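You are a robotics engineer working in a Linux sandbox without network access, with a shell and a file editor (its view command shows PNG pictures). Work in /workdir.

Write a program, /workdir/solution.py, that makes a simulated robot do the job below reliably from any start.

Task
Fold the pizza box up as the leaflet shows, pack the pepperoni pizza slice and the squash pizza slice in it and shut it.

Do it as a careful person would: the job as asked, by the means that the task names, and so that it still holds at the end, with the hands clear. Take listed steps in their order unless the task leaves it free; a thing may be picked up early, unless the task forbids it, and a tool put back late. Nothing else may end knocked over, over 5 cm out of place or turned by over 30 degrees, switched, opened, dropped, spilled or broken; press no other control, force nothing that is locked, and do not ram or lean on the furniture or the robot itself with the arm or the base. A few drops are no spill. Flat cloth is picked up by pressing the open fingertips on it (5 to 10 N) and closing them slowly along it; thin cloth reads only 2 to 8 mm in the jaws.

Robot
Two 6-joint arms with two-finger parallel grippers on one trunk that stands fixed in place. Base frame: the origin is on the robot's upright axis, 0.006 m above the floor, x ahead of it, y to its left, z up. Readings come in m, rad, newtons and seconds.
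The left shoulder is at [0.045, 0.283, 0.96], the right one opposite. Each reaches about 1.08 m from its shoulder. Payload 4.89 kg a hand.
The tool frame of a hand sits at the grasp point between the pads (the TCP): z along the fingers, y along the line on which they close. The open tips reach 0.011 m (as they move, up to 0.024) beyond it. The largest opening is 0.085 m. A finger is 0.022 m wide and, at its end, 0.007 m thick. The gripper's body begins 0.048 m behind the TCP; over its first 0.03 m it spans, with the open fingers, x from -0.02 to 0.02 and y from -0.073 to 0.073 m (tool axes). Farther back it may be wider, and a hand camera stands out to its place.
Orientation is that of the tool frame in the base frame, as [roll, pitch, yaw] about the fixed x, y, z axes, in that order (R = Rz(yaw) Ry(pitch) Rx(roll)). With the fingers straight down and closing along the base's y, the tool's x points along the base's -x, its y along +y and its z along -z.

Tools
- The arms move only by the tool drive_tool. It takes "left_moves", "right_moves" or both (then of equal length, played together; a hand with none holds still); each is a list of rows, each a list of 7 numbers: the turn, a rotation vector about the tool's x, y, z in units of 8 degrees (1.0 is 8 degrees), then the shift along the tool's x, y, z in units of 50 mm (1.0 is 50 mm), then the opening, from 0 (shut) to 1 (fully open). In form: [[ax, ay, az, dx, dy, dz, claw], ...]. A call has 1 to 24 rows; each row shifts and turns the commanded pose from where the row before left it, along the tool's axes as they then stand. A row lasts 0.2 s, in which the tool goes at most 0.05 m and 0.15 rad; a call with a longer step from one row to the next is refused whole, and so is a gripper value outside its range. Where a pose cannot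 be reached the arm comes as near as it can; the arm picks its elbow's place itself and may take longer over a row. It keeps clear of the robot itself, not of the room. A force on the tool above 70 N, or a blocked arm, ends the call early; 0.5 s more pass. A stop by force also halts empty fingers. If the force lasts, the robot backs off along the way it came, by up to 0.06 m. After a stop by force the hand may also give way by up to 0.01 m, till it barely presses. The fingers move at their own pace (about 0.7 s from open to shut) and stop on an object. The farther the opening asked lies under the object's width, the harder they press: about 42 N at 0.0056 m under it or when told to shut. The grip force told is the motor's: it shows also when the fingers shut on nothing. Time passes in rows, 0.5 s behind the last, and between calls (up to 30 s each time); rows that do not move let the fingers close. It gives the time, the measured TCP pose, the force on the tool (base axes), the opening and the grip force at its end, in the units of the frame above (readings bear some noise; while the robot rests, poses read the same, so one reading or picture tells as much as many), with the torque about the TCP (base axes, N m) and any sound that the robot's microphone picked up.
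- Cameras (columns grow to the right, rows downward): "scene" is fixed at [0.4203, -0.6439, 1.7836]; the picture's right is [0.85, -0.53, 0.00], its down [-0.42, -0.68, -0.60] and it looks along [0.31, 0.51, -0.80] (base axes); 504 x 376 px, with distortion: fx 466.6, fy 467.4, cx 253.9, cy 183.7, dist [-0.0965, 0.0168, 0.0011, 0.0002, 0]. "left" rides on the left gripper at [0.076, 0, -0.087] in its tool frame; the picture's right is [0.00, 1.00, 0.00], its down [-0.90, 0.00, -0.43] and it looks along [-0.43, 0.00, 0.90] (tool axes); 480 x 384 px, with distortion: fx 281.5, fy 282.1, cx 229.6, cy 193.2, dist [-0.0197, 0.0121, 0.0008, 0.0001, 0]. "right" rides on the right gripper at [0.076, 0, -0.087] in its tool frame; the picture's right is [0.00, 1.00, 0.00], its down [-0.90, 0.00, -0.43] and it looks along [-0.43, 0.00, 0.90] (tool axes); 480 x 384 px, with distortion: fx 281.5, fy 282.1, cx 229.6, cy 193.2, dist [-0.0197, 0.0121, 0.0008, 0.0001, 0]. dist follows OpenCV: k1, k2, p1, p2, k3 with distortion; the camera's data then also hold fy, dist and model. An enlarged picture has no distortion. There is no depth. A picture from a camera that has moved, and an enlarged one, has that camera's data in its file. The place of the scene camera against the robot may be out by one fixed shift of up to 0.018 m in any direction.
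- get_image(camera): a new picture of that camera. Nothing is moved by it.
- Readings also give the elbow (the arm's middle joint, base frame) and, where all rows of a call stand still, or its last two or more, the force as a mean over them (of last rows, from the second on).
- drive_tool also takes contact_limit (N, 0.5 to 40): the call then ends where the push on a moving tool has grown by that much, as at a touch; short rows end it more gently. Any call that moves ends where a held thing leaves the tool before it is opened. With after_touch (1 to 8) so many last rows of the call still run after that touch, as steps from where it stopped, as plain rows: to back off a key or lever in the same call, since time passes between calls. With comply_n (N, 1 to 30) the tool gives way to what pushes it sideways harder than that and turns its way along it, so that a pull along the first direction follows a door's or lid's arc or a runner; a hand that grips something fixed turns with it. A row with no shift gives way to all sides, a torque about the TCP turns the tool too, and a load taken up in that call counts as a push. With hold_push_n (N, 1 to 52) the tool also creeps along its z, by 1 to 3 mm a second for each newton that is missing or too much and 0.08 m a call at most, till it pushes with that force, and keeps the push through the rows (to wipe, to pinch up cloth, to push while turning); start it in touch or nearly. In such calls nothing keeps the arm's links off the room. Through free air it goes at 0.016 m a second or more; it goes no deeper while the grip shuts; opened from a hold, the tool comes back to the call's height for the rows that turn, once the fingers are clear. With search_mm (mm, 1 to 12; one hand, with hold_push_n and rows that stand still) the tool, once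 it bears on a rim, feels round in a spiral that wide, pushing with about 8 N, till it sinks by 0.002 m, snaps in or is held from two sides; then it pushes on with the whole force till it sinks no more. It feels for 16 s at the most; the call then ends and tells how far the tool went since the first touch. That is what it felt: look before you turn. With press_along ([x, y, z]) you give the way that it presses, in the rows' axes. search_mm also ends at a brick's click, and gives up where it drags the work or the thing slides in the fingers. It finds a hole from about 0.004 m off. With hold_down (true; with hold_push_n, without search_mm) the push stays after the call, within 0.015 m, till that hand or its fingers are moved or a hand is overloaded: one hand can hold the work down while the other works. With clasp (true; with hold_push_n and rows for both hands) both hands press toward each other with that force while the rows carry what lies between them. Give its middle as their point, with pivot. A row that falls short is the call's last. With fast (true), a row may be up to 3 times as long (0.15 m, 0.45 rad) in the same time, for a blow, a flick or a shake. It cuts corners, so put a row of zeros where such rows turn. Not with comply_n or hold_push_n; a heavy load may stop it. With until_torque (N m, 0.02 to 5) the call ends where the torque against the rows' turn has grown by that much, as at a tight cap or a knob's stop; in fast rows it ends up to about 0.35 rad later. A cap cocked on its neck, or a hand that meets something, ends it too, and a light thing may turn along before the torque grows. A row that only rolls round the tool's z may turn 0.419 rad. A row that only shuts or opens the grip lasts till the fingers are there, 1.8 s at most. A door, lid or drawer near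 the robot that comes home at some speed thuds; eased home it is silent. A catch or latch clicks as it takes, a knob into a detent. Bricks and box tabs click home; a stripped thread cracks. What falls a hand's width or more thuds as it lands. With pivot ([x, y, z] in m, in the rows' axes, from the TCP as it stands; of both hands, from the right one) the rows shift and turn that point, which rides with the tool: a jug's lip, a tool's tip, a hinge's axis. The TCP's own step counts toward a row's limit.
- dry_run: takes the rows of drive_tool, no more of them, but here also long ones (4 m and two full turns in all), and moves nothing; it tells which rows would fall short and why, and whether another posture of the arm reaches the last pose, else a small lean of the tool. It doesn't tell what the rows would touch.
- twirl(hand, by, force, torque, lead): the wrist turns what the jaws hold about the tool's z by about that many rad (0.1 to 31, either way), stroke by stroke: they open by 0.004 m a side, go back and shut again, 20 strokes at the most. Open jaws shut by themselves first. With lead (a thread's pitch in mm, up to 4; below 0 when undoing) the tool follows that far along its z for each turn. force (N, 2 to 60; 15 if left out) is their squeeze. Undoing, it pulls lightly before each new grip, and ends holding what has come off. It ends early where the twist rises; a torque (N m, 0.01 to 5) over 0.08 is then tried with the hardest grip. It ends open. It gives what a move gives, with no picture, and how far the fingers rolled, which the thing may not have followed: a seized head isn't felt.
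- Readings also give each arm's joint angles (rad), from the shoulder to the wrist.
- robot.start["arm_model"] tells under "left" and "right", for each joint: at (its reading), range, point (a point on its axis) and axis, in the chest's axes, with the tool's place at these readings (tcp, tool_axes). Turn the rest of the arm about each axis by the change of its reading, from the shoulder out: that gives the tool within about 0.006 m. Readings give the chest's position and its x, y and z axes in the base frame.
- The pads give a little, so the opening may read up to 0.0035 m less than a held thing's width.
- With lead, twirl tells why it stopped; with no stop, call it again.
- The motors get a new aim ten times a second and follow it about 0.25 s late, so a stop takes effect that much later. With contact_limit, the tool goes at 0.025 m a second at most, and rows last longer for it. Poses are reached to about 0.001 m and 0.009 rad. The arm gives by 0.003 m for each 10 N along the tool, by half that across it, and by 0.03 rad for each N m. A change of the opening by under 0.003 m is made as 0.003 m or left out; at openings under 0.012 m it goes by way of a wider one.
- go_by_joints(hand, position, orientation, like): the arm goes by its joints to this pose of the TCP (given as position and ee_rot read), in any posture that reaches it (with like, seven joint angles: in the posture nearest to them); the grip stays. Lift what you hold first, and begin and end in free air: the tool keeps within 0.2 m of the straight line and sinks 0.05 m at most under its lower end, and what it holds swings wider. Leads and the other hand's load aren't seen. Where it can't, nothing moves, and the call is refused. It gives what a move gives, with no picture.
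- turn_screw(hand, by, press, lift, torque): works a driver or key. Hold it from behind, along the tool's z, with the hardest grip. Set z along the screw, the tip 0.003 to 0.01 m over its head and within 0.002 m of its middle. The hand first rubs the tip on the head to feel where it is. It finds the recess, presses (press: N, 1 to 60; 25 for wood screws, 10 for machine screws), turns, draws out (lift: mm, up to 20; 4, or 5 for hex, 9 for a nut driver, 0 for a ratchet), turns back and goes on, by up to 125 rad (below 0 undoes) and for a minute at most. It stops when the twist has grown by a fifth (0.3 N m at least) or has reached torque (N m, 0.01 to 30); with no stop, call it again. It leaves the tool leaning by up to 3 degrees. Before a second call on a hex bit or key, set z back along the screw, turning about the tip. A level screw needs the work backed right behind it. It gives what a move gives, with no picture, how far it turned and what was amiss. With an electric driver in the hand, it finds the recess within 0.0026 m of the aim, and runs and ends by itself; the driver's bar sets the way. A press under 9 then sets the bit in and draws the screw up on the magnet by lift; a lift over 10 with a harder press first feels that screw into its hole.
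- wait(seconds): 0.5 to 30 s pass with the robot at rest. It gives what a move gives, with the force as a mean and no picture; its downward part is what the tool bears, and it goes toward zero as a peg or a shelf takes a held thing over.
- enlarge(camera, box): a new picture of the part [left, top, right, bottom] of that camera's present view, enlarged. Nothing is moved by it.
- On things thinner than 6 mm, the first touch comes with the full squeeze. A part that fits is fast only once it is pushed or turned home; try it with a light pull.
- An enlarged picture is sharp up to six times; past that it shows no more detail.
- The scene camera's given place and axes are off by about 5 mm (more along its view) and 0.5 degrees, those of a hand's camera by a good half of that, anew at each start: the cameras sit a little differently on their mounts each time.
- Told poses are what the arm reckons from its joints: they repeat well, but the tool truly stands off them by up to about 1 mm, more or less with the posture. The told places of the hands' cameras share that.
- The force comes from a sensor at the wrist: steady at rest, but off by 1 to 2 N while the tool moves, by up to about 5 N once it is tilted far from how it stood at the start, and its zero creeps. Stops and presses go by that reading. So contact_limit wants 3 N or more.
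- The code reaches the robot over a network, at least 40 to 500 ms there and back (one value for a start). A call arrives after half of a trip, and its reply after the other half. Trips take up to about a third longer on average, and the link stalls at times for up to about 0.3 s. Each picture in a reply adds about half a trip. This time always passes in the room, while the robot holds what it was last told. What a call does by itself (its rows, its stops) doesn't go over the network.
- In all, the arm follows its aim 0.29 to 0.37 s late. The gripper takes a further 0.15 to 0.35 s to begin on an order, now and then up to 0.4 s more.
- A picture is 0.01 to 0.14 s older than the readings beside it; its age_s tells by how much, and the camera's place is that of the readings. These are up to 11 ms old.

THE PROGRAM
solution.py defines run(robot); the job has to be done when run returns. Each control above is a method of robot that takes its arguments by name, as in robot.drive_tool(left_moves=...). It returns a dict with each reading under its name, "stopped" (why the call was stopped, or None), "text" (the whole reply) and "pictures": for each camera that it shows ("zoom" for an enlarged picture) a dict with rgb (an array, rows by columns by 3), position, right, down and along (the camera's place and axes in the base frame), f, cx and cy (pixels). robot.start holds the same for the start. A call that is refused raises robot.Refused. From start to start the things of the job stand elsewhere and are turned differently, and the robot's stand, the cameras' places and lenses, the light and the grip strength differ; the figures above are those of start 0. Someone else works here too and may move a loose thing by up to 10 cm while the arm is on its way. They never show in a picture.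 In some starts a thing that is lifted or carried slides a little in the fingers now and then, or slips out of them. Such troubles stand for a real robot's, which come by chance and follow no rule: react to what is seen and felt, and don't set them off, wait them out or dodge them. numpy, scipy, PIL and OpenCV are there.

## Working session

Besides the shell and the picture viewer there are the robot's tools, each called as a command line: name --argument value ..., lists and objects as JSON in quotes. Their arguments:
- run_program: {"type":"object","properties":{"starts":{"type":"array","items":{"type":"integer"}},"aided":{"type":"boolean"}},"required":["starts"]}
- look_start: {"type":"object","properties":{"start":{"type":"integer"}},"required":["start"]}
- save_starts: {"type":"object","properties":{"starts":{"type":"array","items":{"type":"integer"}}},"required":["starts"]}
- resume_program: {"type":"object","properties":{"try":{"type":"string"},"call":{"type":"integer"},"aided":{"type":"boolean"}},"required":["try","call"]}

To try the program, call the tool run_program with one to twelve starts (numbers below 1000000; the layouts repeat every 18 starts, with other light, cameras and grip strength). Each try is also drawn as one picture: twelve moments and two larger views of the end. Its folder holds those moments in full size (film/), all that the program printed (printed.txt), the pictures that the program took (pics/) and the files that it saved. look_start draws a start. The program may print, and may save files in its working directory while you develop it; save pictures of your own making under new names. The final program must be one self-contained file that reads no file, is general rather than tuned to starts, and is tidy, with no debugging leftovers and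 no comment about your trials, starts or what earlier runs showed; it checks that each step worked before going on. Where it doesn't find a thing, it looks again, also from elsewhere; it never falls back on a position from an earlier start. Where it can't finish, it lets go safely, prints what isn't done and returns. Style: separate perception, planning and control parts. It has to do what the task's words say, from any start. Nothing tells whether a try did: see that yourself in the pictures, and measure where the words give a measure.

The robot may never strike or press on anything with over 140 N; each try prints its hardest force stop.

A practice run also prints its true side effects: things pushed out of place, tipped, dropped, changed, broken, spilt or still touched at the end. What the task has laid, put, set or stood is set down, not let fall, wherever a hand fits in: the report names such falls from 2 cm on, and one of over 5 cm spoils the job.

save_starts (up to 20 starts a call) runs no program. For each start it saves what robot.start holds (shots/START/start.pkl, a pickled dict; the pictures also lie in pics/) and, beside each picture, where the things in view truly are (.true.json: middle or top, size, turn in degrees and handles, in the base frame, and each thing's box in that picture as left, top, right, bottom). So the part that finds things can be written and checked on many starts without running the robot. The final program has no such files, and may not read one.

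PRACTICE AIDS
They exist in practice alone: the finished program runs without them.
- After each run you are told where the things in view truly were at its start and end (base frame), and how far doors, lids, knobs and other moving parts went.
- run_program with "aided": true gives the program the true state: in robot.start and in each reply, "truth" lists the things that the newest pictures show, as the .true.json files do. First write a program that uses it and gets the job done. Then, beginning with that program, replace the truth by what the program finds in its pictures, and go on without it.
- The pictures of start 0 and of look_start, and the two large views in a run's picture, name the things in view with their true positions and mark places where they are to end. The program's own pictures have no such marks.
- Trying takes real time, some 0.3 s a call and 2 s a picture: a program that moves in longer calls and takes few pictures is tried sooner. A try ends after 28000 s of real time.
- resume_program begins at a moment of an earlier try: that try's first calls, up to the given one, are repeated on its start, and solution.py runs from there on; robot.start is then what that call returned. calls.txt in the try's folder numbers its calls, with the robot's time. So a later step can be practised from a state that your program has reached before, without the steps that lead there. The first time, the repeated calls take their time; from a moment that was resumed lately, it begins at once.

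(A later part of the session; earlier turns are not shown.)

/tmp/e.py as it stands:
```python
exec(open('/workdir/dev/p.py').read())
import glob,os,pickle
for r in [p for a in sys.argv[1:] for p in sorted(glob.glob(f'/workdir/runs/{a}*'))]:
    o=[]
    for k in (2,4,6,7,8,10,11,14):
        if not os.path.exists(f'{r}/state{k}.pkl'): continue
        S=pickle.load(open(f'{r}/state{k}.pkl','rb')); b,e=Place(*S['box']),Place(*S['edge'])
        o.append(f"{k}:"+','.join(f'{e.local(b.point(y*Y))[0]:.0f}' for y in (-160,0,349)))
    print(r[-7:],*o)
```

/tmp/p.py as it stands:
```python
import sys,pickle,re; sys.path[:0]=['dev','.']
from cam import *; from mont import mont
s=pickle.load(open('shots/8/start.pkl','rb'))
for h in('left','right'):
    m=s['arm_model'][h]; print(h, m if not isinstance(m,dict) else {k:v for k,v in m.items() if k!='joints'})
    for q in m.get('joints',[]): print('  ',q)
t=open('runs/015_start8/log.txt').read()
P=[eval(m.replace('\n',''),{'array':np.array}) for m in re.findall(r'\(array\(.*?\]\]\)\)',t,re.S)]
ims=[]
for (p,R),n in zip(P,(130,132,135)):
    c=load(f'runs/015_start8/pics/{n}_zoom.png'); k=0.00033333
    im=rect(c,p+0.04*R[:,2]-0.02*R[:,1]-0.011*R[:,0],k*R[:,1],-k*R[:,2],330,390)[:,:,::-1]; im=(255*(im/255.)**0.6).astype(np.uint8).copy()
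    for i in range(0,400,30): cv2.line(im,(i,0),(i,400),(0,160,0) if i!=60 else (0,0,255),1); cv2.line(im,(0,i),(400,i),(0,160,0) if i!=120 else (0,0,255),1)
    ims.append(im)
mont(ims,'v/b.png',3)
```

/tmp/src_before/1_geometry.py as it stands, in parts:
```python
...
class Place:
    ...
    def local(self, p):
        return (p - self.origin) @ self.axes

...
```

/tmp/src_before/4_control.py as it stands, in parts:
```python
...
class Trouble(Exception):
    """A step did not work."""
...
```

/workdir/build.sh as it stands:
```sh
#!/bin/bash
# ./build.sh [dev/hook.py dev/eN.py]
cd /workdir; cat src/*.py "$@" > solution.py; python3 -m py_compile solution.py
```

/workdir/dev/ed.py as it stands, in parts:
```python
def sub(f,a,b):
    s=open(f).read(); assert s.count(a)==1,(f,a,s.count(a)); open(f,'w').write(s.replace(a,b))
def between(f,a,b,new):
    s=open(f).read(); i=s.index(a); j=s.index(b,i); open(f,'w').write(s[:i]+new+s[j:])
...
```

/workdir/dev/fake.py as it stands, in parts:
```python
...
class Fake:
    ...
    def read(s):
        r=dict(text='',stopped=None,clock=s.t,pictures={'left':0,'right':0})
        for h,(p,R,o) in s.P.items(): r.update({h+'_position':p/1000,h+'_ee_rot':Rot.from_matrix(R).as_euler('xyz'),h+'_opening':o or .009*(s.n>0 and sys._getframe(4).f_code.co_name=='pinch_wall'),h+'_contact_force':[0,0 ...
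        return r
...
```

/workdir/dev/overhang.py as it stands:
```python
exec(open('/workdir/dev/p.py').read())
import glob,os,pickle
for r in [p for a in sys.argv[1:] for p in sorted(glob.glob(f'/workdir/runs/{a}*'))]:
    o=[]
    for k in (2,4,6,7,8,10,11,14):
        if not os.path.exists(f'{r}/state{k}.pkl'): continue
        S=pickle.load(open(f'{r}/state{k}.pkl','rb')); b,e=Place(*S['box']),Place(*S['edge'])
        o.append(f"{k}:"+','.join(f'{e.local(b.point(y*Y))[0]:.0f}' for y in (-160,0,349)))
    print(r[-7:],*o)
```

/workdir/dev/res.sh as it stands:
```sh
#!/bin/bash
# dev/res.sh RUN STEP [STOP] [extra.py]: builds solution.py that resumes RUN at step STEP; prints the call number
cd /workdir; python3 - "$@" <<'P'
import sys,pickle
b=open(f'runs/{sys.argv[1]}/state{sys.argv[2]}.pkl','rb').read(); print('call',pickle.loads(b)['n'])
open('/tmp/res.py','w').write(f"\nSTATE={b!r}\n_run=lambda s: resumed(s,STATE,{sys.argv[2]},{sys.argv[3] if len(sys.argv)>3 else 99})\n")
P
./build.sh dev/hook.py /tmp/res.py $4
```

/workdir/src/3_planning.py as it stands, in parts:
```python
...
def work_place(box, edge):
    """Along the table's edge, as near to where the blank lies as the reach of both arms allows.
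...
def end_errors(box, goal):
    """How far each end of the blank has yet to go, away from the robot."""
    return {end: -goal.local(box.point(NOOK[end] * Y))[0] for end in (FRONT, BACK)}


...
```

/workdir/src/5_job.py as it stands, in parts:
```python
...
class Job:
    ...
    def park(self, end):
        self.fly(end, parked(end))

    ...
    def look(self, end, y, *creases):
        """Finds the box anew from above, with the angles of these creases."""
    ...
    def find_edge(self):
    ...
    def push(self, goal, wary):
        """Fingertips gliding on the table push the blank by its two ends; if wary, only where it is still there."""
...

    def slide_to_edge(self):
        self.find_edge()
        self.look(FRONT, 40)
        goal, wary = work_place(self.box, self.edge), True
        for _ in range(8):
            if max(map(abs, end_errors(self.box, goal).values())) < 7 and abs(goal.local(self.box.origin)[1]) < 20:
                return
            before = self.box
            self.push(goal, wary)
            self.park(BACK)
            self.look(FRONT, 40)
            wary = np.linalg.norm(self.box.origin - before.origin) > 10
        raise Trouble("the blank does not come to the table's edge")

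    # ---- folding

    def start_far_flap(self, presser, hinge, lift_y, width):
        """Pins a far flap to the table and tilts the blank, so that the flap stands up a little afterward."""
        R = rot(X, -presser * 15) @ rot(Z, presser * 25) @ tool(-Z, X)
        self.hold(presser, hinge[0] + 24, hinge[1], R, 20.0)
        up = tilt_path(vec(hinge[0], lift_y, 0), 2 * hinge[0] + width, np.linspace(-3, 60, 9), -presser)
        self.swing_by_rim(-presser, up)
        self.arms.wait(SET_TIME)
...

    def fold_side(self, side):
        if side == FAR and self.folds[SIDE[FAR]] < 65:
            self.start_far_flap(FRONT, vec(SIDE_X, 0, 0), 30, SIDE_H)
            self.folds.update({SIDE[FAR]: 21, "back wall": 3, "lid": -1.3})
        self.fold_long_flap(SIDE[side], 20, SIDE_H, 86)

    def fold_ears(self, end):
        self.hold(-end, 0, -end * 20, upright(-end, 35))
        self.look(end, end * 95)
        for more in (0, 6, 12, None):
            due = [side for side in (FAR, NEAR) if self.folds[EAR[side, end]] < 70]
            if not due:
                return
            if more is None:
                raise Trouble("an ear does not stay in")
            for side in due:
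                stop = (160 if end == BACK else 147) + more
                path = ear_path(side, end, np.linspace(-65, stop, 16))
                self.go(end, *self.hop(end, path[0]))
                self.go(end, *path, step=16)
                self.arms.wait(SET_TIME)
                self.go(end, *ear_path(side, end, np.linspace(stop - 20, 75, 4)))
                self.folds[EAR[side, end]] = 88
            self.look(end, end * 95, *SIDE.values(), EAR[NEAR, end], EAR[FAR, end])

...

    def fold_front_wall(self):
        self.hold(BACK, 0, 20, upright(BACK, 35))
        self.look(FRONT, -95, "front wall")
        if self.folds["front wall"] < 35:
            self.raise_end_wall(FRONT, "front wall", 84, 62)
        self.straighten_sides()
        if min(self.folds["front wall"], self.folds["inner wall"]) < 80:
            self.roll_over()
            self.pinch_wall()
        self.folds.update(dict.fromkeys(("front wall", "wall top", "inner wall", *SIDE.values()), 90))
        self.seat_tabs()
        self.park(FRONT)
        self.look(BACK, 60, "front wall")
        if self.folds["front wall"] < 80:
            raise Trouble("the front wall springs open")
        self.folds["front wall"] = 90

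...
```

run_program --starts '[55,49,70,71,60,57]' --aided true

```text
start 55: the program ran to its end; ended at 820 s after 293 calls; force stops 0; side effects: none; picture: runs/053_start55/film.png
truly, at the start (base frame, m): pizza box middle [0.854, -0.034, 0.732], turned 30.0 degrees; pepperoni pizza slice middle [0.896, -0.441, 0.75], turned -7.0 degrees; pizza box inside top [0.853, -0.033, 0.733], turned 30.0 degrees; squash pizza slice middle [0.915, -0.342, 0.75], turned -14.0 degrees; pizza box left lid wing middle [0.651, 0.114, 0.732], turned to 0.0 degrees (shut 90.0, open 0.0); pizza box lid flap middle [0.687, 0.253, 0.732], turned to 0.0 degrees (shut 90.0, open 0.0); pizza box left back ear middle [0.7, 0.01, 0.732], turned to 0.0 degrees (shut 90.0, open 0.0); pizza box lid middle [0.74, 0.161, 0.732], turned to -0.0 degrees (shut 90.0, open 0.0); pizza box back wall middle [0.796, 0.066, 0.732], turned to -0.0 degrees (shut 90.0, open 0.0); pizza box right lid wing middle [0.826, 0.215, 0.732], turned to 0.0 degrees (shut 90.0, open 0.0); pizza box left side middle [0.758, -0.09, 0.732], turned to 0.0 degrees (shut 90.0, open 0.0); serving board middle [0.905, -0.392, 0.735], turned -11.0 degrees; pizza box left front ear middle [0.817, -0.191, 0.732], turned to -0.0 degrees (shut 90.0, open 0.0)
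truly, at the end (base frame, m): pizza box middle [0.805, -0.004, 0.732], turned -4.0 degrees; pizza box lid middle [0.806, 0.003, 0.781], turned to 92.0 degrees (shut 90.0, open 0.0); pizza box wall top middle [0.799, -0.092, 0.78], turned to 92.1 degrees (shut 90.0, open 0.0); pizza box left lid wing middle [0.726, 0.005, 0.762], turned to 97.5 degrees (shut 90.0, open 0.0); pizza box lid flap middle [0.8, -0.084, 0.762], turned to 87.5 degrees (shut 90.0, open 0.0); pizza box left side middle [0.719, 0.002, 0.756], turned to 91.6 degrees (shut 90.0, open 0.0); pizza box inner wall middle [0.799, -0.088, 0.756], turned to 87.1 degrees (shut 90.0, open 0.0); pizza box front wall middle [0.799, -0.096, 0.756], turned to 89.4 degrees (shut 90.0, open 0.0); pizza box right lid wing middle [0.886, -0.006, 0.762], turned to 93.5 degrees (shut 90.0, open 0.0); pizza box back wall middle [0.811, 0.089, 0.756], turned to 87.4 degrees (shut 90.0, open 0.0); pizza box left back ear middle [0.752, 0.088, 0.755], turned to 90.9 degrees (shut 90.0, open 0.0); pizza box right side middle [0.891, -0.01, 0.756], turned to 91.5 degrees (shut 90.0, open 0.0)
truly, parts that move: pizza box left lid wing turns from 90 (shut) to 0 (open) degrees: 0 at the start, 0 to 164.7 on the way, 97.5 at the end; pizza box lid flap turns from 90 (shut) to 0 (open) degrees: 0 at the start, 0 to 135.6 on the way, 87.5 at the end; pizza box left back ear turns from 90 (shut) to 0 (open) degrees: 0 at the start, -72.6 to 162.8 on the way, 90.9 at the end; pizza box lid turns from 90 (shut) to 0 (open) degrees: -0 at the start, -8.2 to 92.7 on the way, 92 at the end; pizza box back wall turns from 90 (shut) to 0 (open) degrees: -0 at the start, -0 to 90.7 on the way, 87.4 at the end; pizza box right lid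 wing turns from 90 (shut) to 0 (open) degrees: 0 at the start, 0 to 159.2 on the way, 93.5 at the end; pizza box left side turns from 90 (shut) to 0 (open) degrees: 0 at the start, 0 to 159 on the way, 91.6 at the end; pizza box left front ear turns from 90 (shut) to 0 (open) degrees: -0 at the start, -72.6 to 149.1 on the way, 89.6 at the end
The box is folded, packed and shut.

start 49: the program ran to its end; ended at 695 s after 271 calls; force stops 0; side effects: none; picture: runs/053_start49/film.png
truly, at the start (base frame, m): pizza box middle [0.807, 0.05, 0.748], turned -3.0 degrees; pepperoni pizza slice middle [0.829, -0.285, 0.766], turned -115.0 degrees; pizza box inside top [0.808, 0.052, 0.749], turned -3.0 degrees; squash pizza slice middle [0.916, -0.334, 0.766], turned -122.0 degrees; pizza box left back ear middle [0.704, 0.172, 0.748], turned to 0.0 degrees (shut 90.0, open 0.0); pizza box left lid wing middle [0.721, 0.285, 0.748], turned to 0.0 degrees (shut 90.0, open 0.0); pizza box left side middle [0.697, 0.057, 0.748], turned to 0.0 degrees (shut 90.0, open 0.0); pizza box back wall middle [0.814, 0.166, 0.748], turned to -0.0 degrees (shut 90.0, open 0.0); pizza box lid middle [0.821, 0.276, 0.748], turned to 0.0 degrees (shut 90.0, open 0.0); pizza box left front ear middle [0.69, -0.06, 0.748], turned to -0.0 degrees (shut 90.0, open 0.0); pizza box lid flap middle [0.827, 0.382, 0.748], turned to 0.0 degrees (shut 90.0, open 0.0); pizza box right back ear middle [0.925, 0.159, 0.748], turned to 0.0 degrees (shut 90.0, open 0.0); pizza box right lid wing middle [0.922, 0.273, 0.748], turned to 0.0 degrees (shut 90.0, open 0.0); pizza box front wall middle [0.8, -0.065, 0.748], turned to -0.0 degrees (shut 90.0, open 0.0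); serving board middle [0.872, -0.309, 0.751], turned -119.0 degrees; pizza box right side middle [0.918, 0.044, 0.748], turned to 0.0 degrees (shut 90.0, open 0.0)
truly, at the end (base frame, m): pizza box middle [0.68, 0.034, 0.748], turned 4.0 degrees; pizza box inside top [0.68, 0.036, 0.749], turned 4.0 degrees; pizza box lid middle [0.68, 0.041, 0.796], turned to 92.6 degrees (shut 90.0, open 0.0); pizza box wall top middle [0.687, -0.054, 0.795], turned to 93.8 degrees (shut 90.0, open 0.0); pizza box left lid wing middle [0.6, 0.032, 0.777], turned to 93.7 degrees (shut 90.0, open 0.0); pizza box lid flap middle [0.686, -0.046, 0.776], turned to 87.0 degrees (shut 90.0, open 0.0); pizza box right lid wing middle [0.761, 0.044, 0.777], turned to 91.7 degrees (shut 90.0, open 0.0); pizza box left side middle [0.595, 0.027, 0.772], turned to 91.6 degrees (shut 90.0, open 0.0); pizza box inner wall middle [0.687, -0.051, 0.772], turned to 85.3 degrees (shut 90.0, open 0.0); pizza box right side middle [0.766, 0.04, 0.772], turned to 91.4 degrees (shut 90.0, open 0.0); pizza box back wall middle [0.674, 0.126, 0.772], turned to 87.4 degrees (shut 90.0, open 0.0); pizza box front wall middle [0.687, -0.058, 0.772], turned to 89.4 degrees (shut 90.0, open 0.0); pizza box left back ear middle [0.615, 0.118, 0.771], turned to 89.5 degrees (shut 90.0, open 0.0); pizza box leaflet middle [1.066, 0.109, 0.879], turned -84.0 degrees
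truly, parts that move: pizza box left back ear turns from 90 (shut) to 0 (open) degrees: 0 at the start, -69.6 to 158 on the way, 89.5 at the end; pizza box left lid wing turns from 90 (shut) to 0 (open) degrees: 0 at the start, 0 to 160.2 on the way, 93.7 at the end; pizza box left side turns from 90 (shut) to 0 (open) degrees: 0 at the start, 0 to 158.1 on the way, 91.6 at the end; pizza box back wall turns from 90 (shut) to 0 (open) degrees: -0 at the start, -0 to 90.6 on the way, 87.4 at the end; pizza box lid turns from 90 (shut) to 0 (open) degrees: 0 at the start, -7.7 to 92.8 on the way, 92.6 at the end; pizza box left front ear turns from 90 (shut) to 0 (open) degrees: -0 at the start, -69.7 to 146.3 on the way, 89.6 at the end; pizza box lid flap turns from 90 (shut) to 0 (open) degrees: 0 at the start, 0 to 130.4 on the way, 87 at the end; pizza box right back ear turns from 90 (shut) to 0 (open) degrees: 0 at the start, -70.1 to 159.7 on the way, 89.8 at the end
The box is folded, packed and shut.

start 70: the program ran to its end; ended at 689 s after 279 calls; force stops 0; side effects: none; picture: runs/053_start70/film.png
truly, at the start (base frame, m): pizza box middle [0.799, 0.129, 0.751], turned -12.0 degrees; pepperoni pizza slice middle [0.949, -0.234, 0.77], turned -47.0 degrees; pizza box inside top [0.799, 0.13, 0.753], turned -12.0 degrees; squash pizza slice middle [1.027, -0.172, 0.77], turned -54.0 degrees; pizza box left side middle [0.691, 0.151, 0.751], turned to 0.0 degrees (shut 90.0, open 0.0); pizza box left back ear middle [0.714, 0.264, 0.751], turned to 0.0 degrees (shut 90.0, open 0.0); pizza box left front ear middle [0.667, 0.036, 0.751], turned to -0.0 degrees (shut 90.0, open 0.0); pizza box left lid wing middle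 [0.747, 0.374, 0.751], turned to 0.0 degrees (shut 90.0, open 0.0); pizza box back wall middle [0.823, 0.242, 0.751], turned to -0.0 degrees (shut 90.0, open 0.0); pizza box front wall middle [0.776, 0.015, 0.751], turned to -0.0 degrees (shut 90.0, open 0.0); pizza box wall top middle [0.77, -0.012, 0.751], turned to -0.0 degrees (shut 90.0, open 0.0); pizza box inner wall middle [0.764, -0.038, 0.751], turned to 0.0 degrees (shut 90.0, open 0.0); pizza box lid middle [0.845, 0.35, 0.751], turned to 0.0 degrees (shut 90.0, open 0.0); serving board middle [0.988, -0.203, 0.755], turned -51.0 degrees
truly, at the end (base frame, m): pizza box middle [0.769, 0.123, 0.751], turned 5.0 degrees; pizza box lid middle [0.768, 0.131, 0.8], turned to 92.3 degrees (shut 90.0, open 0.0); pizza box wall top middle [0.776, 0.035, 0.799], turned to 92.5 degrees (shut 90.0, open 0.0); pizza box left lid wing middle [0.688, 0.12, 0.781], turned to 95.6 degrees (shut 90.0, open 0.0); pizza box left side middle [0.683, 0.116, 0.776], turned to 91.6 degrees (shut 90.0, open 0.0); pizza box lid flap middle [0.776, 0.044, 0.781], turned to 87.2 degrees (shut 90.0, open 0.0); pizza box inner wall middle [0.776, 0.039, 0.775], turned to 86.6 degrees (shut 90.0, open 0.0); pizza box front wall middle [0.777, 0.032, 0.776], turned to 89.4 degrees (shut 90.0, open 0.0); pizza box left back ear middle [0.702, 0.206, 0.775], turned to 89.5 degrees (shut 90.0, open 0.0); pizza box right lid wing middle [0.849, 0.134, 0.781], turned to 94.3 degrees (shut 90.0, open 0.0); pizza box back wall middle [0.76, 0.216, 0.776], turned to 87.4 degrees (shut 90.0, open 0.0); pizza box right side middle [0.854, 0.131, 0.776], turned to 91.5 degrees (shut 90.0, open 0.0)
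truly, parts that move: pizza box left side turns from 90 (shut) to 0 (open) degrees: 0 at the start, 0 to 158.8 on the way, 91.6 at the end; pizza box left back ear turns from 90 (shut) to 0 (open) degrees: 0 at the start, -72 to 160 on the way, 89.5 at the end; pizza box left front ear turns from 90 (shut) to 0 (open) degrees: -0 at the start, -72 to 147.8 on the way, 89.6 at the end; pizza box left lid wing turns from 90 (shut) to 0 (open) degrees: 0 at the start, 0 to 162.9 on the way, 95.6 at the end; pizza box back wall turns from 90 (shut) to 0 (open) degrees: -0 at the start, -0 to 90.6 on the way, 87.4 at the end; pizza box front wall turns from 90 (shut) to 0 (open) degrees: -0 at the start, -0 to 90.6 on the way, 89.4 at the end; pizza box wall top turns from 90 (shut) to 0 (open) degrees: -0 at the start, -4.1 to 97.9 on the way, 92.5 at the end; pizza box inner wall turns from 90 (shut) to 0 (open) degrees: 0 at the start, -3.3 to 109.7 on the way, 86.6 at the end
The box is folded, packed and shut.

start 71: the program ran to its end; ended at 681 s after 276 calls; force stops 0; side effects: none; picture: runs/053_start71/film.png
truly, at the start (base frame, m): pizza box middle [0.77, 0.102, 0.738], turned -152.0 degrees; pepperoni pizza slice middle [0.788, -0.427, 0.756], turned 52.0 degrees; pizza box inside top [0.77, 0.1, 0.739], turned -152.0 degrees; squash pizza slice middle [0.713, -0.36, 0.756], turned 45.0 degrees; pizza box right front ear middle [0.617, 0.154, 0.738], turned to -0.0 degrees (shut 90.0, open 0.0); pizza box inner wall middle [0.69, 0.252, 0.738], turned to 0.0 degrees (shut 90.0, open 0.0); pizza box wall top middle [0.702, 0.228, 0.738], turned to -0.0 degrees (shut 90.0, open 0.0); pizza box front wall middle [0.715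, 0.204, 0.738], turned to -0.0 degrees (shut 90.0, open 0.0); pizza box right side middle [0.672, 0.05, 0.738], turned to 0.0 degrees (shut 90.0, open 0.0); pizza box left front ear middle [0.812, 0.257, 0.738], turned to -0.0 degrees (shut 90.0, open 0.0); pizza box left side middle [0.867, 0.154, 0.738], turned to 0.0 degrees (shut 90.0, open 0.0); pizza box right back ear middle [0.726, -0.052, 0.738], turned to 0.0 degrees (shut 90.0, open 0.0); serving board middle [0.751, -0.394, 0.741], turned 48.0 degrees; pizza box back wall middle [0.824, -0.001, 0.738], turned to -0.0 degrees (shut 90.0, open 0.0); pizza box left back ear middle [0.921, 0.052, 0.738], turned to 0.0 degrees (shut 90.0, open 0.0)
truly, at the end (base frame, m): pizza box middle [0.677, 0.11, 0.738], turned -177.0 degrees; pizza box inside top [0.677, 0.108, 0.739], turned -177.0 degrees; pizza box lid middle [0.677, 0.103, 0.786], turned to 92.4 degrees (shut 90.0, open 0.0); pizza box wall top middle [0.672, 0.198, 0.786], turned to 92.4 degrees (shut 90.0, open 0.0); pizza box right lid wing middle [0.597, 0.102, 0.767], turned to 95.8 degrees (shut 90.0, open 0.0); pizza box lid flap middle [0.673, 0.19, 0.767], turned to 87.1 degrees (shut 90.0, open 0.0); pizza box right side middle [0.591, 0.105, 0.762], turned to 91.6 degrees (shut 90.0, open 0.0); pizza box inner wall middle [0.672, 0.194, 0.762], turned to 86.7 degrees (shut 90.0, open 0.0); pizza box left side middle [0.762, 0.114, 0.762], turned to 91.4 degrees (shut 90.0, open 0.0); pizza box back wall middle [0.681, 0.017, 0.762], turned to 87.4 degrees (shut 90.0, open 0.0); pizza box front wall middle [0.672, 0.201, 0.762], turned to 89.4 degrees (shut 90.0, open 0.0); serving board middle [0.751, -0.394, 0.741], turned 48.0 degrees
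truly, parts that move: pizza box right front ear turns from 90 (shut) to 0 (open) degrees: -0 at the start, -70.2 to 146.6 on the way, 89.6 at the end; pizza box inner wall turns from 90 (shut) to 0 (open) degrees: 0 at the start, -5.3 to 109 on the way, 86.7 at the end; pizza box wall top turns from 90 (shut) to 0 (open) degrees: -0 at the start, -6.5 to 97.8 on the way, 92.4 at the end; pizza box front wall turns from 90 (shut) to 0 (open) degrees: -0 at the start, -0 to 90.6 on the way, 89.4 at the end; pizza box right side turns from 90 (shut) to 0 (open) degrees: 0 at the start, 0 to 158.3 on the way, 91.6 at the end; pizza box left front ear turns from 90 (shut) to 0 (open) degrees: -0 at the start, -72.2 to 149.1 on the way, 89.6 at the end; pizza box left side turns from 90 (shut) to 0 (open) degrees: 0 at the start, 0 to 158.9 on the way, 91.4 at the end; pizza box right back ear turns from 90 (shut) to 0 (open) degrees: 0 at the start, -70.2 to 161.7 on the way, 91 at the end
The box is folded, packed and shut.

start 60: the program ran to its end; ended at 670 s after 269 calls; force stops 0; side effects: none; picture: runs/053_start60/film.png
truly, at the start (base frame, m): pizza box middle [0.752, 0.1, 0.749], turned -1.0 degrees; pepperoni pizza slice middle [0.839, -0.316, 0.768], turned 46.0 degrees; pizza box inside top [0.752, 0.102, 0.751], turned -1.0 degrees; squash pizza slice middle [0.771, -0.242, 0.768], turned 39.0 degrees; pizza box left back ear middle [0.643, 0.217, 0.749], turned to 0.0 degrees (shut 90.0, open 0.0); pizza box left lid wing middle [0.654, 0.331, 0.749], turned to 0.0 degrees (shut 90.0, open 0.0); pizza box left side middle [0.641, 0.102, 0.749], turned to 0.0 degrees (shut 90.0, open 0.0); pizza box back wall middle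 [0.753, 0.216, 0.749], turned to -0.0 degrees (shut 90.0, open 0.0); pizza box lid middle [0.755, 0.327, 0.749], turned to 0.0 degrees (shut 90.0, open 0.0); serving board middle [0.805, -0.279, 0.753], turned 42.0 degrees; pizza box left front ear middle [0.64, -0.016, 0.749], turned to -0.0 degrees (shut 90.0, open 0.0); pizza box right back ear middle [0.864, 0.214, 0.749], turned to 0.0 degrees (shut 90.0, open 0.0); pizza box lid flap middle [0.756, 0.432, 0.749], turned to 0.0 degrees (shut 90.0, open 0.0); pizza box right lid wing middle [0.855, 0.328, 0.749], turned to 0.0 degrees (shut 90.0, open 0.0); pizza box right side middle [0.862, 0.099, 0.749], turned to 0.0 degrees (shut 90.0, open 0.0); pizza box front wall middle [0.75, -0.015, 0.749], turned to -0.0 degrees (shut 90.0, open 0.0)
truly, at the end (base frame, m): pizza box middle [0.683, 0.089, 0.749], turned 4.0 degrees; pizza box inside top [0.683, 0.091, 0.751], turned 4.0 degrees; pizza box lid middle [0.682, 0.096, 0.797], turned to 92.8 degrees (shut 90.0, open 0.0); pizza box wall top middle [0.689, 0.001, 0.798], turned to 89.9 degrees (shut 90.0, open 0.0); pizza box left lid wing middle [0.603, 0.088, 0.779], turned to 96.5 degrees (shut 90.0, open 0.0); pizza box lid flap middle [0.688, 0.009, 0.777], turned to 86.8 degrees (shut 90.0, open 0.0); pizza box right lid wing middle [0.764, 0.099, 0.778], turned to 92.1 degrees (shut 90.0, open 0.0); pizza box left side middle [0.597, 0.083, 0.774], turned to 91.6 degrees (shut 90.0, open 0.0); pizza box inner wall middle [0.689, 0.005, 0.774], turned to 89.3 degrees (shut 90.0, open 0.0); pizza box right side middle [0.768, 0.095, 0.774], turned to 91.5 degrees (shut 90.0, open 0.0); pizza box front wall middle [0.689, -0.002, 0.774], turned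 to 89.4 degrees (shut 90.0, open 0.0); pizza box back wall middle [0.676, 0.182, 0.774], turned to 87.4 degrees (shut 90.0, open 0.0); pizza box left back ear middle [0.618, 0.173, 0.773], turned to 89.6 degrees (shut 90.0, open 0.0)
truly, parts that move: pizza box left back ear turns from 90 (shut) to 0 (open) degrees: 0 at the start, -71.7 to 158.1 on the way, 89.6 at the end; pizza box left lid wing turns from 90 (shut) to 0 (open) degrees: 0 at the start, 0 to 164.3 on the way, 96.5 at the end; pizza box left side turns from 90 (shut) to 0 (open) degrees: 0 at the start, 0 to 158.7 on the way, 91.6 at the end; pizza box back wall turns from 90 (shut) to 0 (open) degrees: -0 at the start, -0 to 90.6 on the way, 87.4 at the end; pizza box lid turns from 90 (shut) to 0 (open) degrees: 0 at the start, -10.3 to 93.1 on the way, 92.8 at the end; pizza box left front ear turns from 90 (shut) to 0 (open) degrees: -0 at the start, -71.7 to 147.9 on the way, 89.6 at the end; pizza box right back ear turns from 90 (shut) to 0 (open) degrees: 0 at the start, -71.9 to 161.3 on the way, 90.5 at the end; pizza box lid flap turns from 90 (shut) to 0 (open) degrees: 0 at the start, 0 to 132.5 on the way, 86.8 at the end
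The box is folded, packed and shut.

start 57: the program ran to its end; ended at 656 s after 274 calls; force stops 0; side effects: none; picture: runs/053_start57/film.png
truly, at the start (base frame, m): pizza box middle [0.782, -0.147, 0.738], turned -16.0 degrees; pepperoni pizza slice middle [0.764, -0.524, 0.756], turned -103.0 degrees; pizza box inside top [0.782, -0.145, 0.739], turned -16.0 degrees; squash pizza slice middle [0.86, -0.552, 0.756], turned -110.0 degrees; pizza box left back ear middle [0.706, -0.006, 0.738], turned to 0.0 degrees (shut 90.0, open 0.0); pizza box left side middle [0.675, -0.117, 0.738], turned to 0.0 degrees (shut 90.0, open 0.0); pizza box left lid wing middle [0.747, 0.101, 0.738], turned to 0.0 degrees (shut 90.0, open 0.0); pizza box left front ear middle [0.644, -0.23, 0.738], turned to -0.0 degrees (shut 90.0, open 0.0); pizza box back wall middle [0.813, -0.035, 0.738], turned to -0.0 degrees (shut 90.0, open 0.0); pizza box lid middle [0.843, 0.071, 0.738], turned to 0.0 degrees (shut 90.0, open 0.0); pizza box inner wall middle [0.736, -0.311, 0.738], turned to 0.0 degrees (shut 90.0, open 0.0); pizza box wall top middle [0.743, -0.285, 0.738], turned to -0.0 degrees (shut 90.0, open 0.0); pizza box front wall middle [0.751, -0.258, 0.738], turned to -0.0 degrees (shut 90.0, open 0.0); pizza box lid flap middle [0.871, 0.173, 0.738], turned to 0.0 degrees (shut 90.0, open 0.0)
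truly, at the end (base frame, m): pizza box middle [0.747, -0.065, 0.738], turned -10.0 degrees; pizza box inside top [0.747, -0.063, 0.739], turned -10.0 degrees; pizza box lid middle [0.748, -0.058, 0.786], turned to 92.5 degrees (shut 90.0, open 0.0); pizza box wall top middle [0.732, -0.152, 0.786], turned to 91.9 degrees (shut 90.0, open 0.0); pizza box left lid wing middle [0.668, -0.047, 0.767], turned to 93.8 degrees (shut 90.0, open 0.0); pizza box lid flap middle [0.733, -0.144, 0.766], turned to 87.1 degrees (shut 90.0, open 0.0); pizza box right lid wing middle [0.827, -0.075, 0.767], turned to 94.4 degrees (shut 90.0, open 0.0); pizza box left side middle [0.662, -0.05, 0.762], turned to 91.6 degrees (shut 90.0, open 0.0); pizza box inner wall middle [0.732, -0.148, 0.762], turned to 87.3 degrees (shut 90.0, open 0.0); pizza box right side middle [0.832, -0.079, 0.762], turned to 91.4 degrees (shut 90.0, open 0.0); pizza box front wall middle [0.731, -0.155, 0.762], turned to 89.4 degrees (shut 90.0, open 0.0); pizza box back wall middle [0.763, 0.027, 0.762], turned to 87.4 degrees (shut 90.0, open 0.0); pizza box left back ear middle [0.704, 0.032, 0.761], turned to 90.8 degrees (shut 90.0, open 0.0); pizza box leaflet middle [1.122, -0.067, 0.869], turned -98.0 degrees
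truly, parts that move: pizza box left back ear turns from 90 (shut) to 0 (open) degrees: 0 at the start, -70.2 to 161.9 on the way, 90.8 at the end; pizza box left side turns from 90 (shut) to 0 (open) degrees: 0 at the start, 0 to 158.3 on the way, 91.6 at the end; pizza box left lid wing turns from 90 (shut) to 0 (open) degrees: 0 at the start, 0 to 161.2 on the way, 93.8 at the end; pizza box left front ear turns from 90 (shut) to 0 (open) degrees: -0 at the start, -70.3 to 147.3 on the way, 89.6 at the end; pizza box back wall turns from 90 (shut) to 0 (open) degrees: -0 at the start, -0 to 90.6 on the way, 87.4 at the end; pizza box lid turns from 90 (shut) to 0 (open) degrees: 0 at the start, -7.2 to 92.9 on the way, 92.5 at the end; pizza box inner wall turns from 90 (shut) to 0 (open) degrees: 0 at the start, -4 to 109.2 on the way, 87.3 at the end; pizza box wall top turns from 90 (shut) to 0 (open) degrees: -0 at the start, -5.2 to 97.8 on the way, 91.9 at the end
The box is folded, packed and shut.
```

```bash
cd /workdir && python3 dev/sum.py 053; cp /tmp/e.py dev/overhang.py; python3 dev/overhang.py 053; for d in runs/053*; do grep tuck_flap $d/log.txt | grep -o " FL[0-9]*\|R\[[^]]*\]" | tr '\n' ' '; echo; done
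```

```text
053_start49 3:RS93,LS93 4:RB92,LB92 5:RF86,LF84 (click, click) 6:WT94 7:BW33,LD-1,LW6 8:mv-6,2,-1 9:RW92,LW94 10:FL75,BW25 (13:left-tool) 13:BW87,LD92,FL87 err [0.8, 1.2, 0.3]
053_start55 3:RS95,LS94,mv8,-1,-3 4:RB96,LB95 5:RF86,LF87 (click, click) 6:WT92 7:BW33,LD-1,LW6 8:mv-7,2,-3 9:RW94,LW98 10:FL78,BW26 (12:left-tool) 13:BW88,LD92,FL88 err [0.2, 4.0, 0.3]
053_start57 3:RS94,LS93,mv7,-1,-2 4:RB94,LB94 5:RF85,LF85 (click, click) 6:WT92 7:BW33,LD-1,LW2 8:mv-6,2,-2 9:RW95,LW94 10:FL75,BW24 (11:left-tool) 13:BW86,LD92,FL88 err [1.8, 0.2, 0.3]
053_start60 3:RS94,LS93 4:RB93,LB92 5:RF85,LF85 (click, click) 6:WT90 7:BW35,LD-1,LW7 8:mv-7,1,-1 9:RW92,LW97 10:FL76,BW25 13:BW87,LD92,FL88 err [0.9, 5.8, 0.3]
053_start70 3:RS94,LS94 4:RB92,LB92 5:RF86,LF85 (click, click) 6:WT92 7:BW33,LD-1,LW4 8:mv-6,2,-2 9:RW95,LW96 10:FL77,BW26 13:BW87,LD92,FL87 err [0.9, 1.8, 0.4]
053_start71 3:RS93,LS94,mv7,0,3 4:RB94,LB95 5:RF85,LF86 (click, click) 6:WT92 7:BW34,LD-1,LW2,mv0,-1,3 9:RW96,LW95 10:FL76,BW26 (11:left-tool) 13:BW88,LD92,FL88 err [0.8, 0.8, 0.1]
start49 2:47,36,11 4:46,38,19 6:42,36,23 7:40,35,24 8:35,35,35 10:25,29,36 11:22,27,36 14:26,31,43
start55 2:47,36,13 4:48,41,28 6:41,41,41 7:41,41,40 8:37,41,49 10:25,34,53 11:22,32,53 14:24,34,56
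start57 2:48,37,12 4:49,40,20 6:41,40,36 7:40,39,36 8:36,39,46 10:24,32,47 11:23,30,46 14:28,37,57
start60 2:47,36,12 4:47,39,20 6:42,37,24 7:43,37,25 8:39,38,37 10:29,32,38 11:28,31,39 14:30,34,42
start70 2:48,36,11 4:45,36,16 6:43,36,22 7:41,35,20 8:36,35,32 10:23,26,33 11:24,26,32 14:30,32,37
start71 2:47,36,12 4:46,39,24 6:41,40,38 7:38,38,36 8:34,39,49 10:24,33,52 11:21,31,53 14:23,33,54
 FL86  FL110  FL106  FL102  FL96  FL91  FL87 
 FL84  FL103 R[2,-3,4] R[3,-2,4]  FL97 R[3,-2,4]  FL90  FL88 
 FL85  FL106 R[0,-4,2]  FL104 R[1,-3,2]  FL99 R[0,-4,2]  FL91  FL88 
 FL87  FL109 R[0,-4,1]  FL103  FL91  FL88 
 FL91  FL110  FL108 R[4,-1,2]  FL103  FL90  FL87 R[-1,1,4] 
 FL89  FL104  FL99  FL95  FL90  FL88 
```

```bash
cd /workdir && python3 - <<'E'
exec(open('dev/ed.py').read())
between(J,'    def slide_to_edge(self):','    # ---- folding','''    def line_up(self, leeway=18):
        """Pushes the blank to its place at the table's edge, till both its ends are that near to it."""
        goal, wary = work_place(self.box, self.edge), True
        for _ in range(8):
            before, errors = self.box, end_errors(self.box, goal).values()
            if max(map(abs, errors)) < leeway and abs(goal.local(before.origin)[1]) < 20:
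                return
            self.push(goal, wary)
            self.park(BACK)
            self.look(FRONT, 40)
            wary = np.linalg.norm(self.box.origin - before.origin) > 10
        raise Trouble("the blank does not come to the table's edge")

    def slide_to_edge(self):
        self.find_edge()
        self.look(FRONT, 40)
        self.line_up(7)

''')
sub(J,'''    def fold_side(self, side):
''','''    def fold_side(self, side):
        self.line_up()
''')
sub(J,'''    def fold_ears(self, end):
''','''    def fold_ears(self, end):
        self.line_up()
''')
sub(J,'''    def fold_front_wall(self):
''','''    def fold_front_wall(self):
        if self.folds["front wall"] < 5:
            self.line_up()
''')
E
sed -i 's/^    def fold_front_wall(self):$/&/' src/5_job.py; python3 dev/f.py 1 17; dev/res.sh 053_start55 6 8
```

```text
1 598s straighten_sides:reach=1.7 roll_over:reach=1.7 packed/look:reach=8.9
17 614s 
call 108
```

resume_program --try "053_start55" --call 108 --aided true

```text
start 55: the program ran to its end; ended at 474 s after 57 calls; force stops 0; side effects: none; picture: runs/054_start55/film.png
truly, at the start (base frame, m): pizza box middle [0.854, -0.034, 0.732], turned 30.0 degrees; pepperoni pizza slice middle [0.896, -0.441, 0.75], turned -7.0 degrees; pizza box inside top [0.853, -0.033, 0.733], turned 30.0 degrees; squash pizza slice middle [0.915, -0.342, 0.75], turned -14.0 degrees; pizza box left lid wing middle [0.651, 0.114, 0.732], turned to 0.0 degrees (shut 90.0, open 0.0); pizza box lid flap middle [0.687, 0.253, 0.732], turned to 0.0 degrees (shut 90.0, open 0.0); pizza box left back ear middle [0.7, 0.01, 0.732], turned to 0.0 degrees (shut 90.0, open 0.0); pizza box lid middle [0.74, 0.161, 0.732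], turned to -0.0 degrees (shut 90.0, open 0.0); pizza box back wall middle [0.796, 0.066, 0.732], turned to -0.0 degrees (shut 90.0, open 0.0); pizza box right lid wing middle [0.826, 0.215, 0.732], turned to 0.0 degrees (shut 90.0, open 0.0); pizza box left side middle [0.758, -0.09, 0.732], turned to 0.0 degrees (shut 90.0, open 0.0); serving board middle [0.905, -0.392, 0.735], turned -11.0 degrees; pizza box left front ear middle [0.817, -0.191, 0.732], turned to -0.0 degrees (shut 90.0, open 0.0)
truly, at the end (base frame, m): pizza box middle [0.739, -0.002, 0.732], turned 1.0 degrees; pepperoni pizza slice middle [0.896, -0.441, 0.75], turned -7.0 degrees; pizza box inside top [0.739, -0.001, 0.733], turned 1.0 degrees; squash pizza slice middle [0.915, -0.342, 0.75], turned -14.0 degrees; pizza box lid flap middle [0.735, 0.29, 0.865], turned to 0.1 degrees (shut 90.0, open 0.0); pizza box lid middle [0.736, 0.201, 0.806], turned to -0.7 degrees (shut 90.0, open 0.0); pizza box left lid wing middle [0.636, 0.203, 0.809], turned to 1.4 degrees (shut 90.0, open 0.0); pizza box left back ear middle [0.679, 0.083, 0.755], turned to 94.9 degrees (shut 90.0, open 0.0); pizza box right back ear middle [0.797, 0.084, 0.755], turned to 95.6 degrees (shut 90.0, open 0.0); pizza box back wall middle [0.737, 0.109, 0.745], turned to 34.1 degrees (shut 90.0, open 0.0); pizza box right lid wing middle [0.837, 0.205, 0.809], turned to 1.3 degrees (shut 90.0, open 0.0); pizza box left side middle [0.653, -0.003, 0.756], turned to 91.6 degrees (shut 90.0, open 0.0); pizza box wall top middle [0.74, -0.091, 0.78], turned to 92.2 degrees (shut 90.0, open 0.0); pizza box right side middle [0.825, -0.001, 0.756], turned to 91.6 degrees (shut 90.0, open 0.0); pizza box inner wall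 middle [0.74, -0.087, 0.756], turned to 87.0 degrees (shut 90.0, open 0.0); pizza box front wall middle [0.74, -0.094, 0.756], turned to 89.4 degrees (shut 90.0, open 0.0)
truly, parts that move: pizza box left lid wing turns from 90 (shut) to 0 (open) degrees: 0 at the start, 0 to 14.8 on the way, 1.4 at the end; pizza box lid flap turns from 90 (shut) to 0 (open) degrees: 0 at the start, 0 to 0.1 on the way, 0.1 at the end; pizza box left back ear turns from 90 (shut) to 0 (open) degrees: 0 at the start, -72.6 to 162.8 on the way, 94.9 at the end; pizza box lid turns from 90 (shut) to 0 (open) degrees: -0 at the start, -8.1 to -0 on the way, -0.7 at the end; pizza box back wall turns from 90 (shut) to 0 (open) degrees: -0 at the start, -0 to 85.2 on the way, 34.1 at the end; pizza box right lid wing turns from 90 (shut) to 0 (open) degrees: 0 at the start, 0 to 5.1 on the way, 1.3 at the end; pizza box left side turns from 90 (shut) to 0 (open) degrees: 0 at the start, 0 to 159 on the way, 91.6 at the end; pizza box left front ear turns from 90 (shut) to 0 (open) degrees: -0 at the start, -72.6 to 149.1 on the way, 89.6 at the end
```

```bash
cd /workdir && cat $(ls -d runs/* | tail -1)/log.txt | sed 's/  */ /g' | cut -c1-200 | tr '\n' ';'; python3 dev/overhang.py 054
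```

```text
0 run LS87 RS88 LF87 RF86 LB95 RB96 BW2 piz[740,-1,732,0,0] pep[896,-441,750,-7,0] squ[915,-342,750,-14,0];== 6 roll the front wall over the ears call 108 t 304.4;113 push LD-2 piz[748,-2,732,7,0] L[3,0,3];119 push piz[739,-2,732,3,0] R[2,0,7];126 hold L[0,-1,19];130 swing_by_rim LF89 RF89 FW86 WT-4 IW-4 R[-3,-5,2];132 raise_end_wall LF87 RF86 FW45 WT1 IW1;134 straighten_sid LS92 LF88;136 straighten_sid RS92 RF88;138 roll_over LF90 RF90 FW91 WT48 IW13 R[1,-2,5];139 roll_over WT67 R[2,-2,6] grip 56.7/1.6;140 roll_over WT70 IW34 R[3,-1,6];141 roll_over WT74 IW44 R[2,1,5] grip 48.9/1.9;142 roll_over FW88 WT93 IW40 R[2,1,4];143 roll_over WT98 IW47 R[1,3,4] grip 33.6/2.1;144 roll_over IW54 R[0,2,4];145 pinch_wall WT79 IW88 R[-1,-3,9] grip 19.2/22.9;146 pinch_wall FW90 WT71 IW109 R[-1,-3,8] grip 9.6/19.4;147 pinch_wall WT78 IW101;149 seat_tabs WT92 IW87 R[-8,-1,31] >>heard: click, click;== 7 raise the back wall and the lid call 154 t 432.7;157 hold R[2,1,18];159 swing_by_rim BW85 LD-8 LW15 piz[740,-2,732,1,0] L[-6,6,-1];161 raise_end_wall BW34 LD-1 LW1;start55 6:41,41,41 7:47,39,23
```

```bash
cd /workdir; ./build.sh && awk 'length>120{print FILENAME": "FNR": "length}' solution.py; python3 -m pyflakes solution.py 2>&1 | head; python3 - <<'E'
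import re,ast,collections
s=open('/workdir/solution.py').read(); t=ast.parse(s)
names=[n.name for n in ast.walk(t) if isinstance(n,(ast.FunctionDef,ast.ClassDef))]+[x.id for n in t.body if isinstance(n,ast.Assign) for g in n.targets for x in ast.walk(g) if isinstance(x,ast.Name)]
print([n for n in names if len(re.findall(r'\b'+n+r'\b',s))<2])
print([n for n,c in collections.Counter(n.name for n in t.body if isinstance(n,(ast.FunctionDef,ast.ClassDef))).items() if c>1])
E
grep -n -i "trial\|start [0-9]\|run \|debug\|truth\|open(" solution.py; wc solution.py
```

```text
solution.py: 740: 121
python3.13: No module named pyflakes
['run']
[]
 1476  8560 67361 solution.py
```

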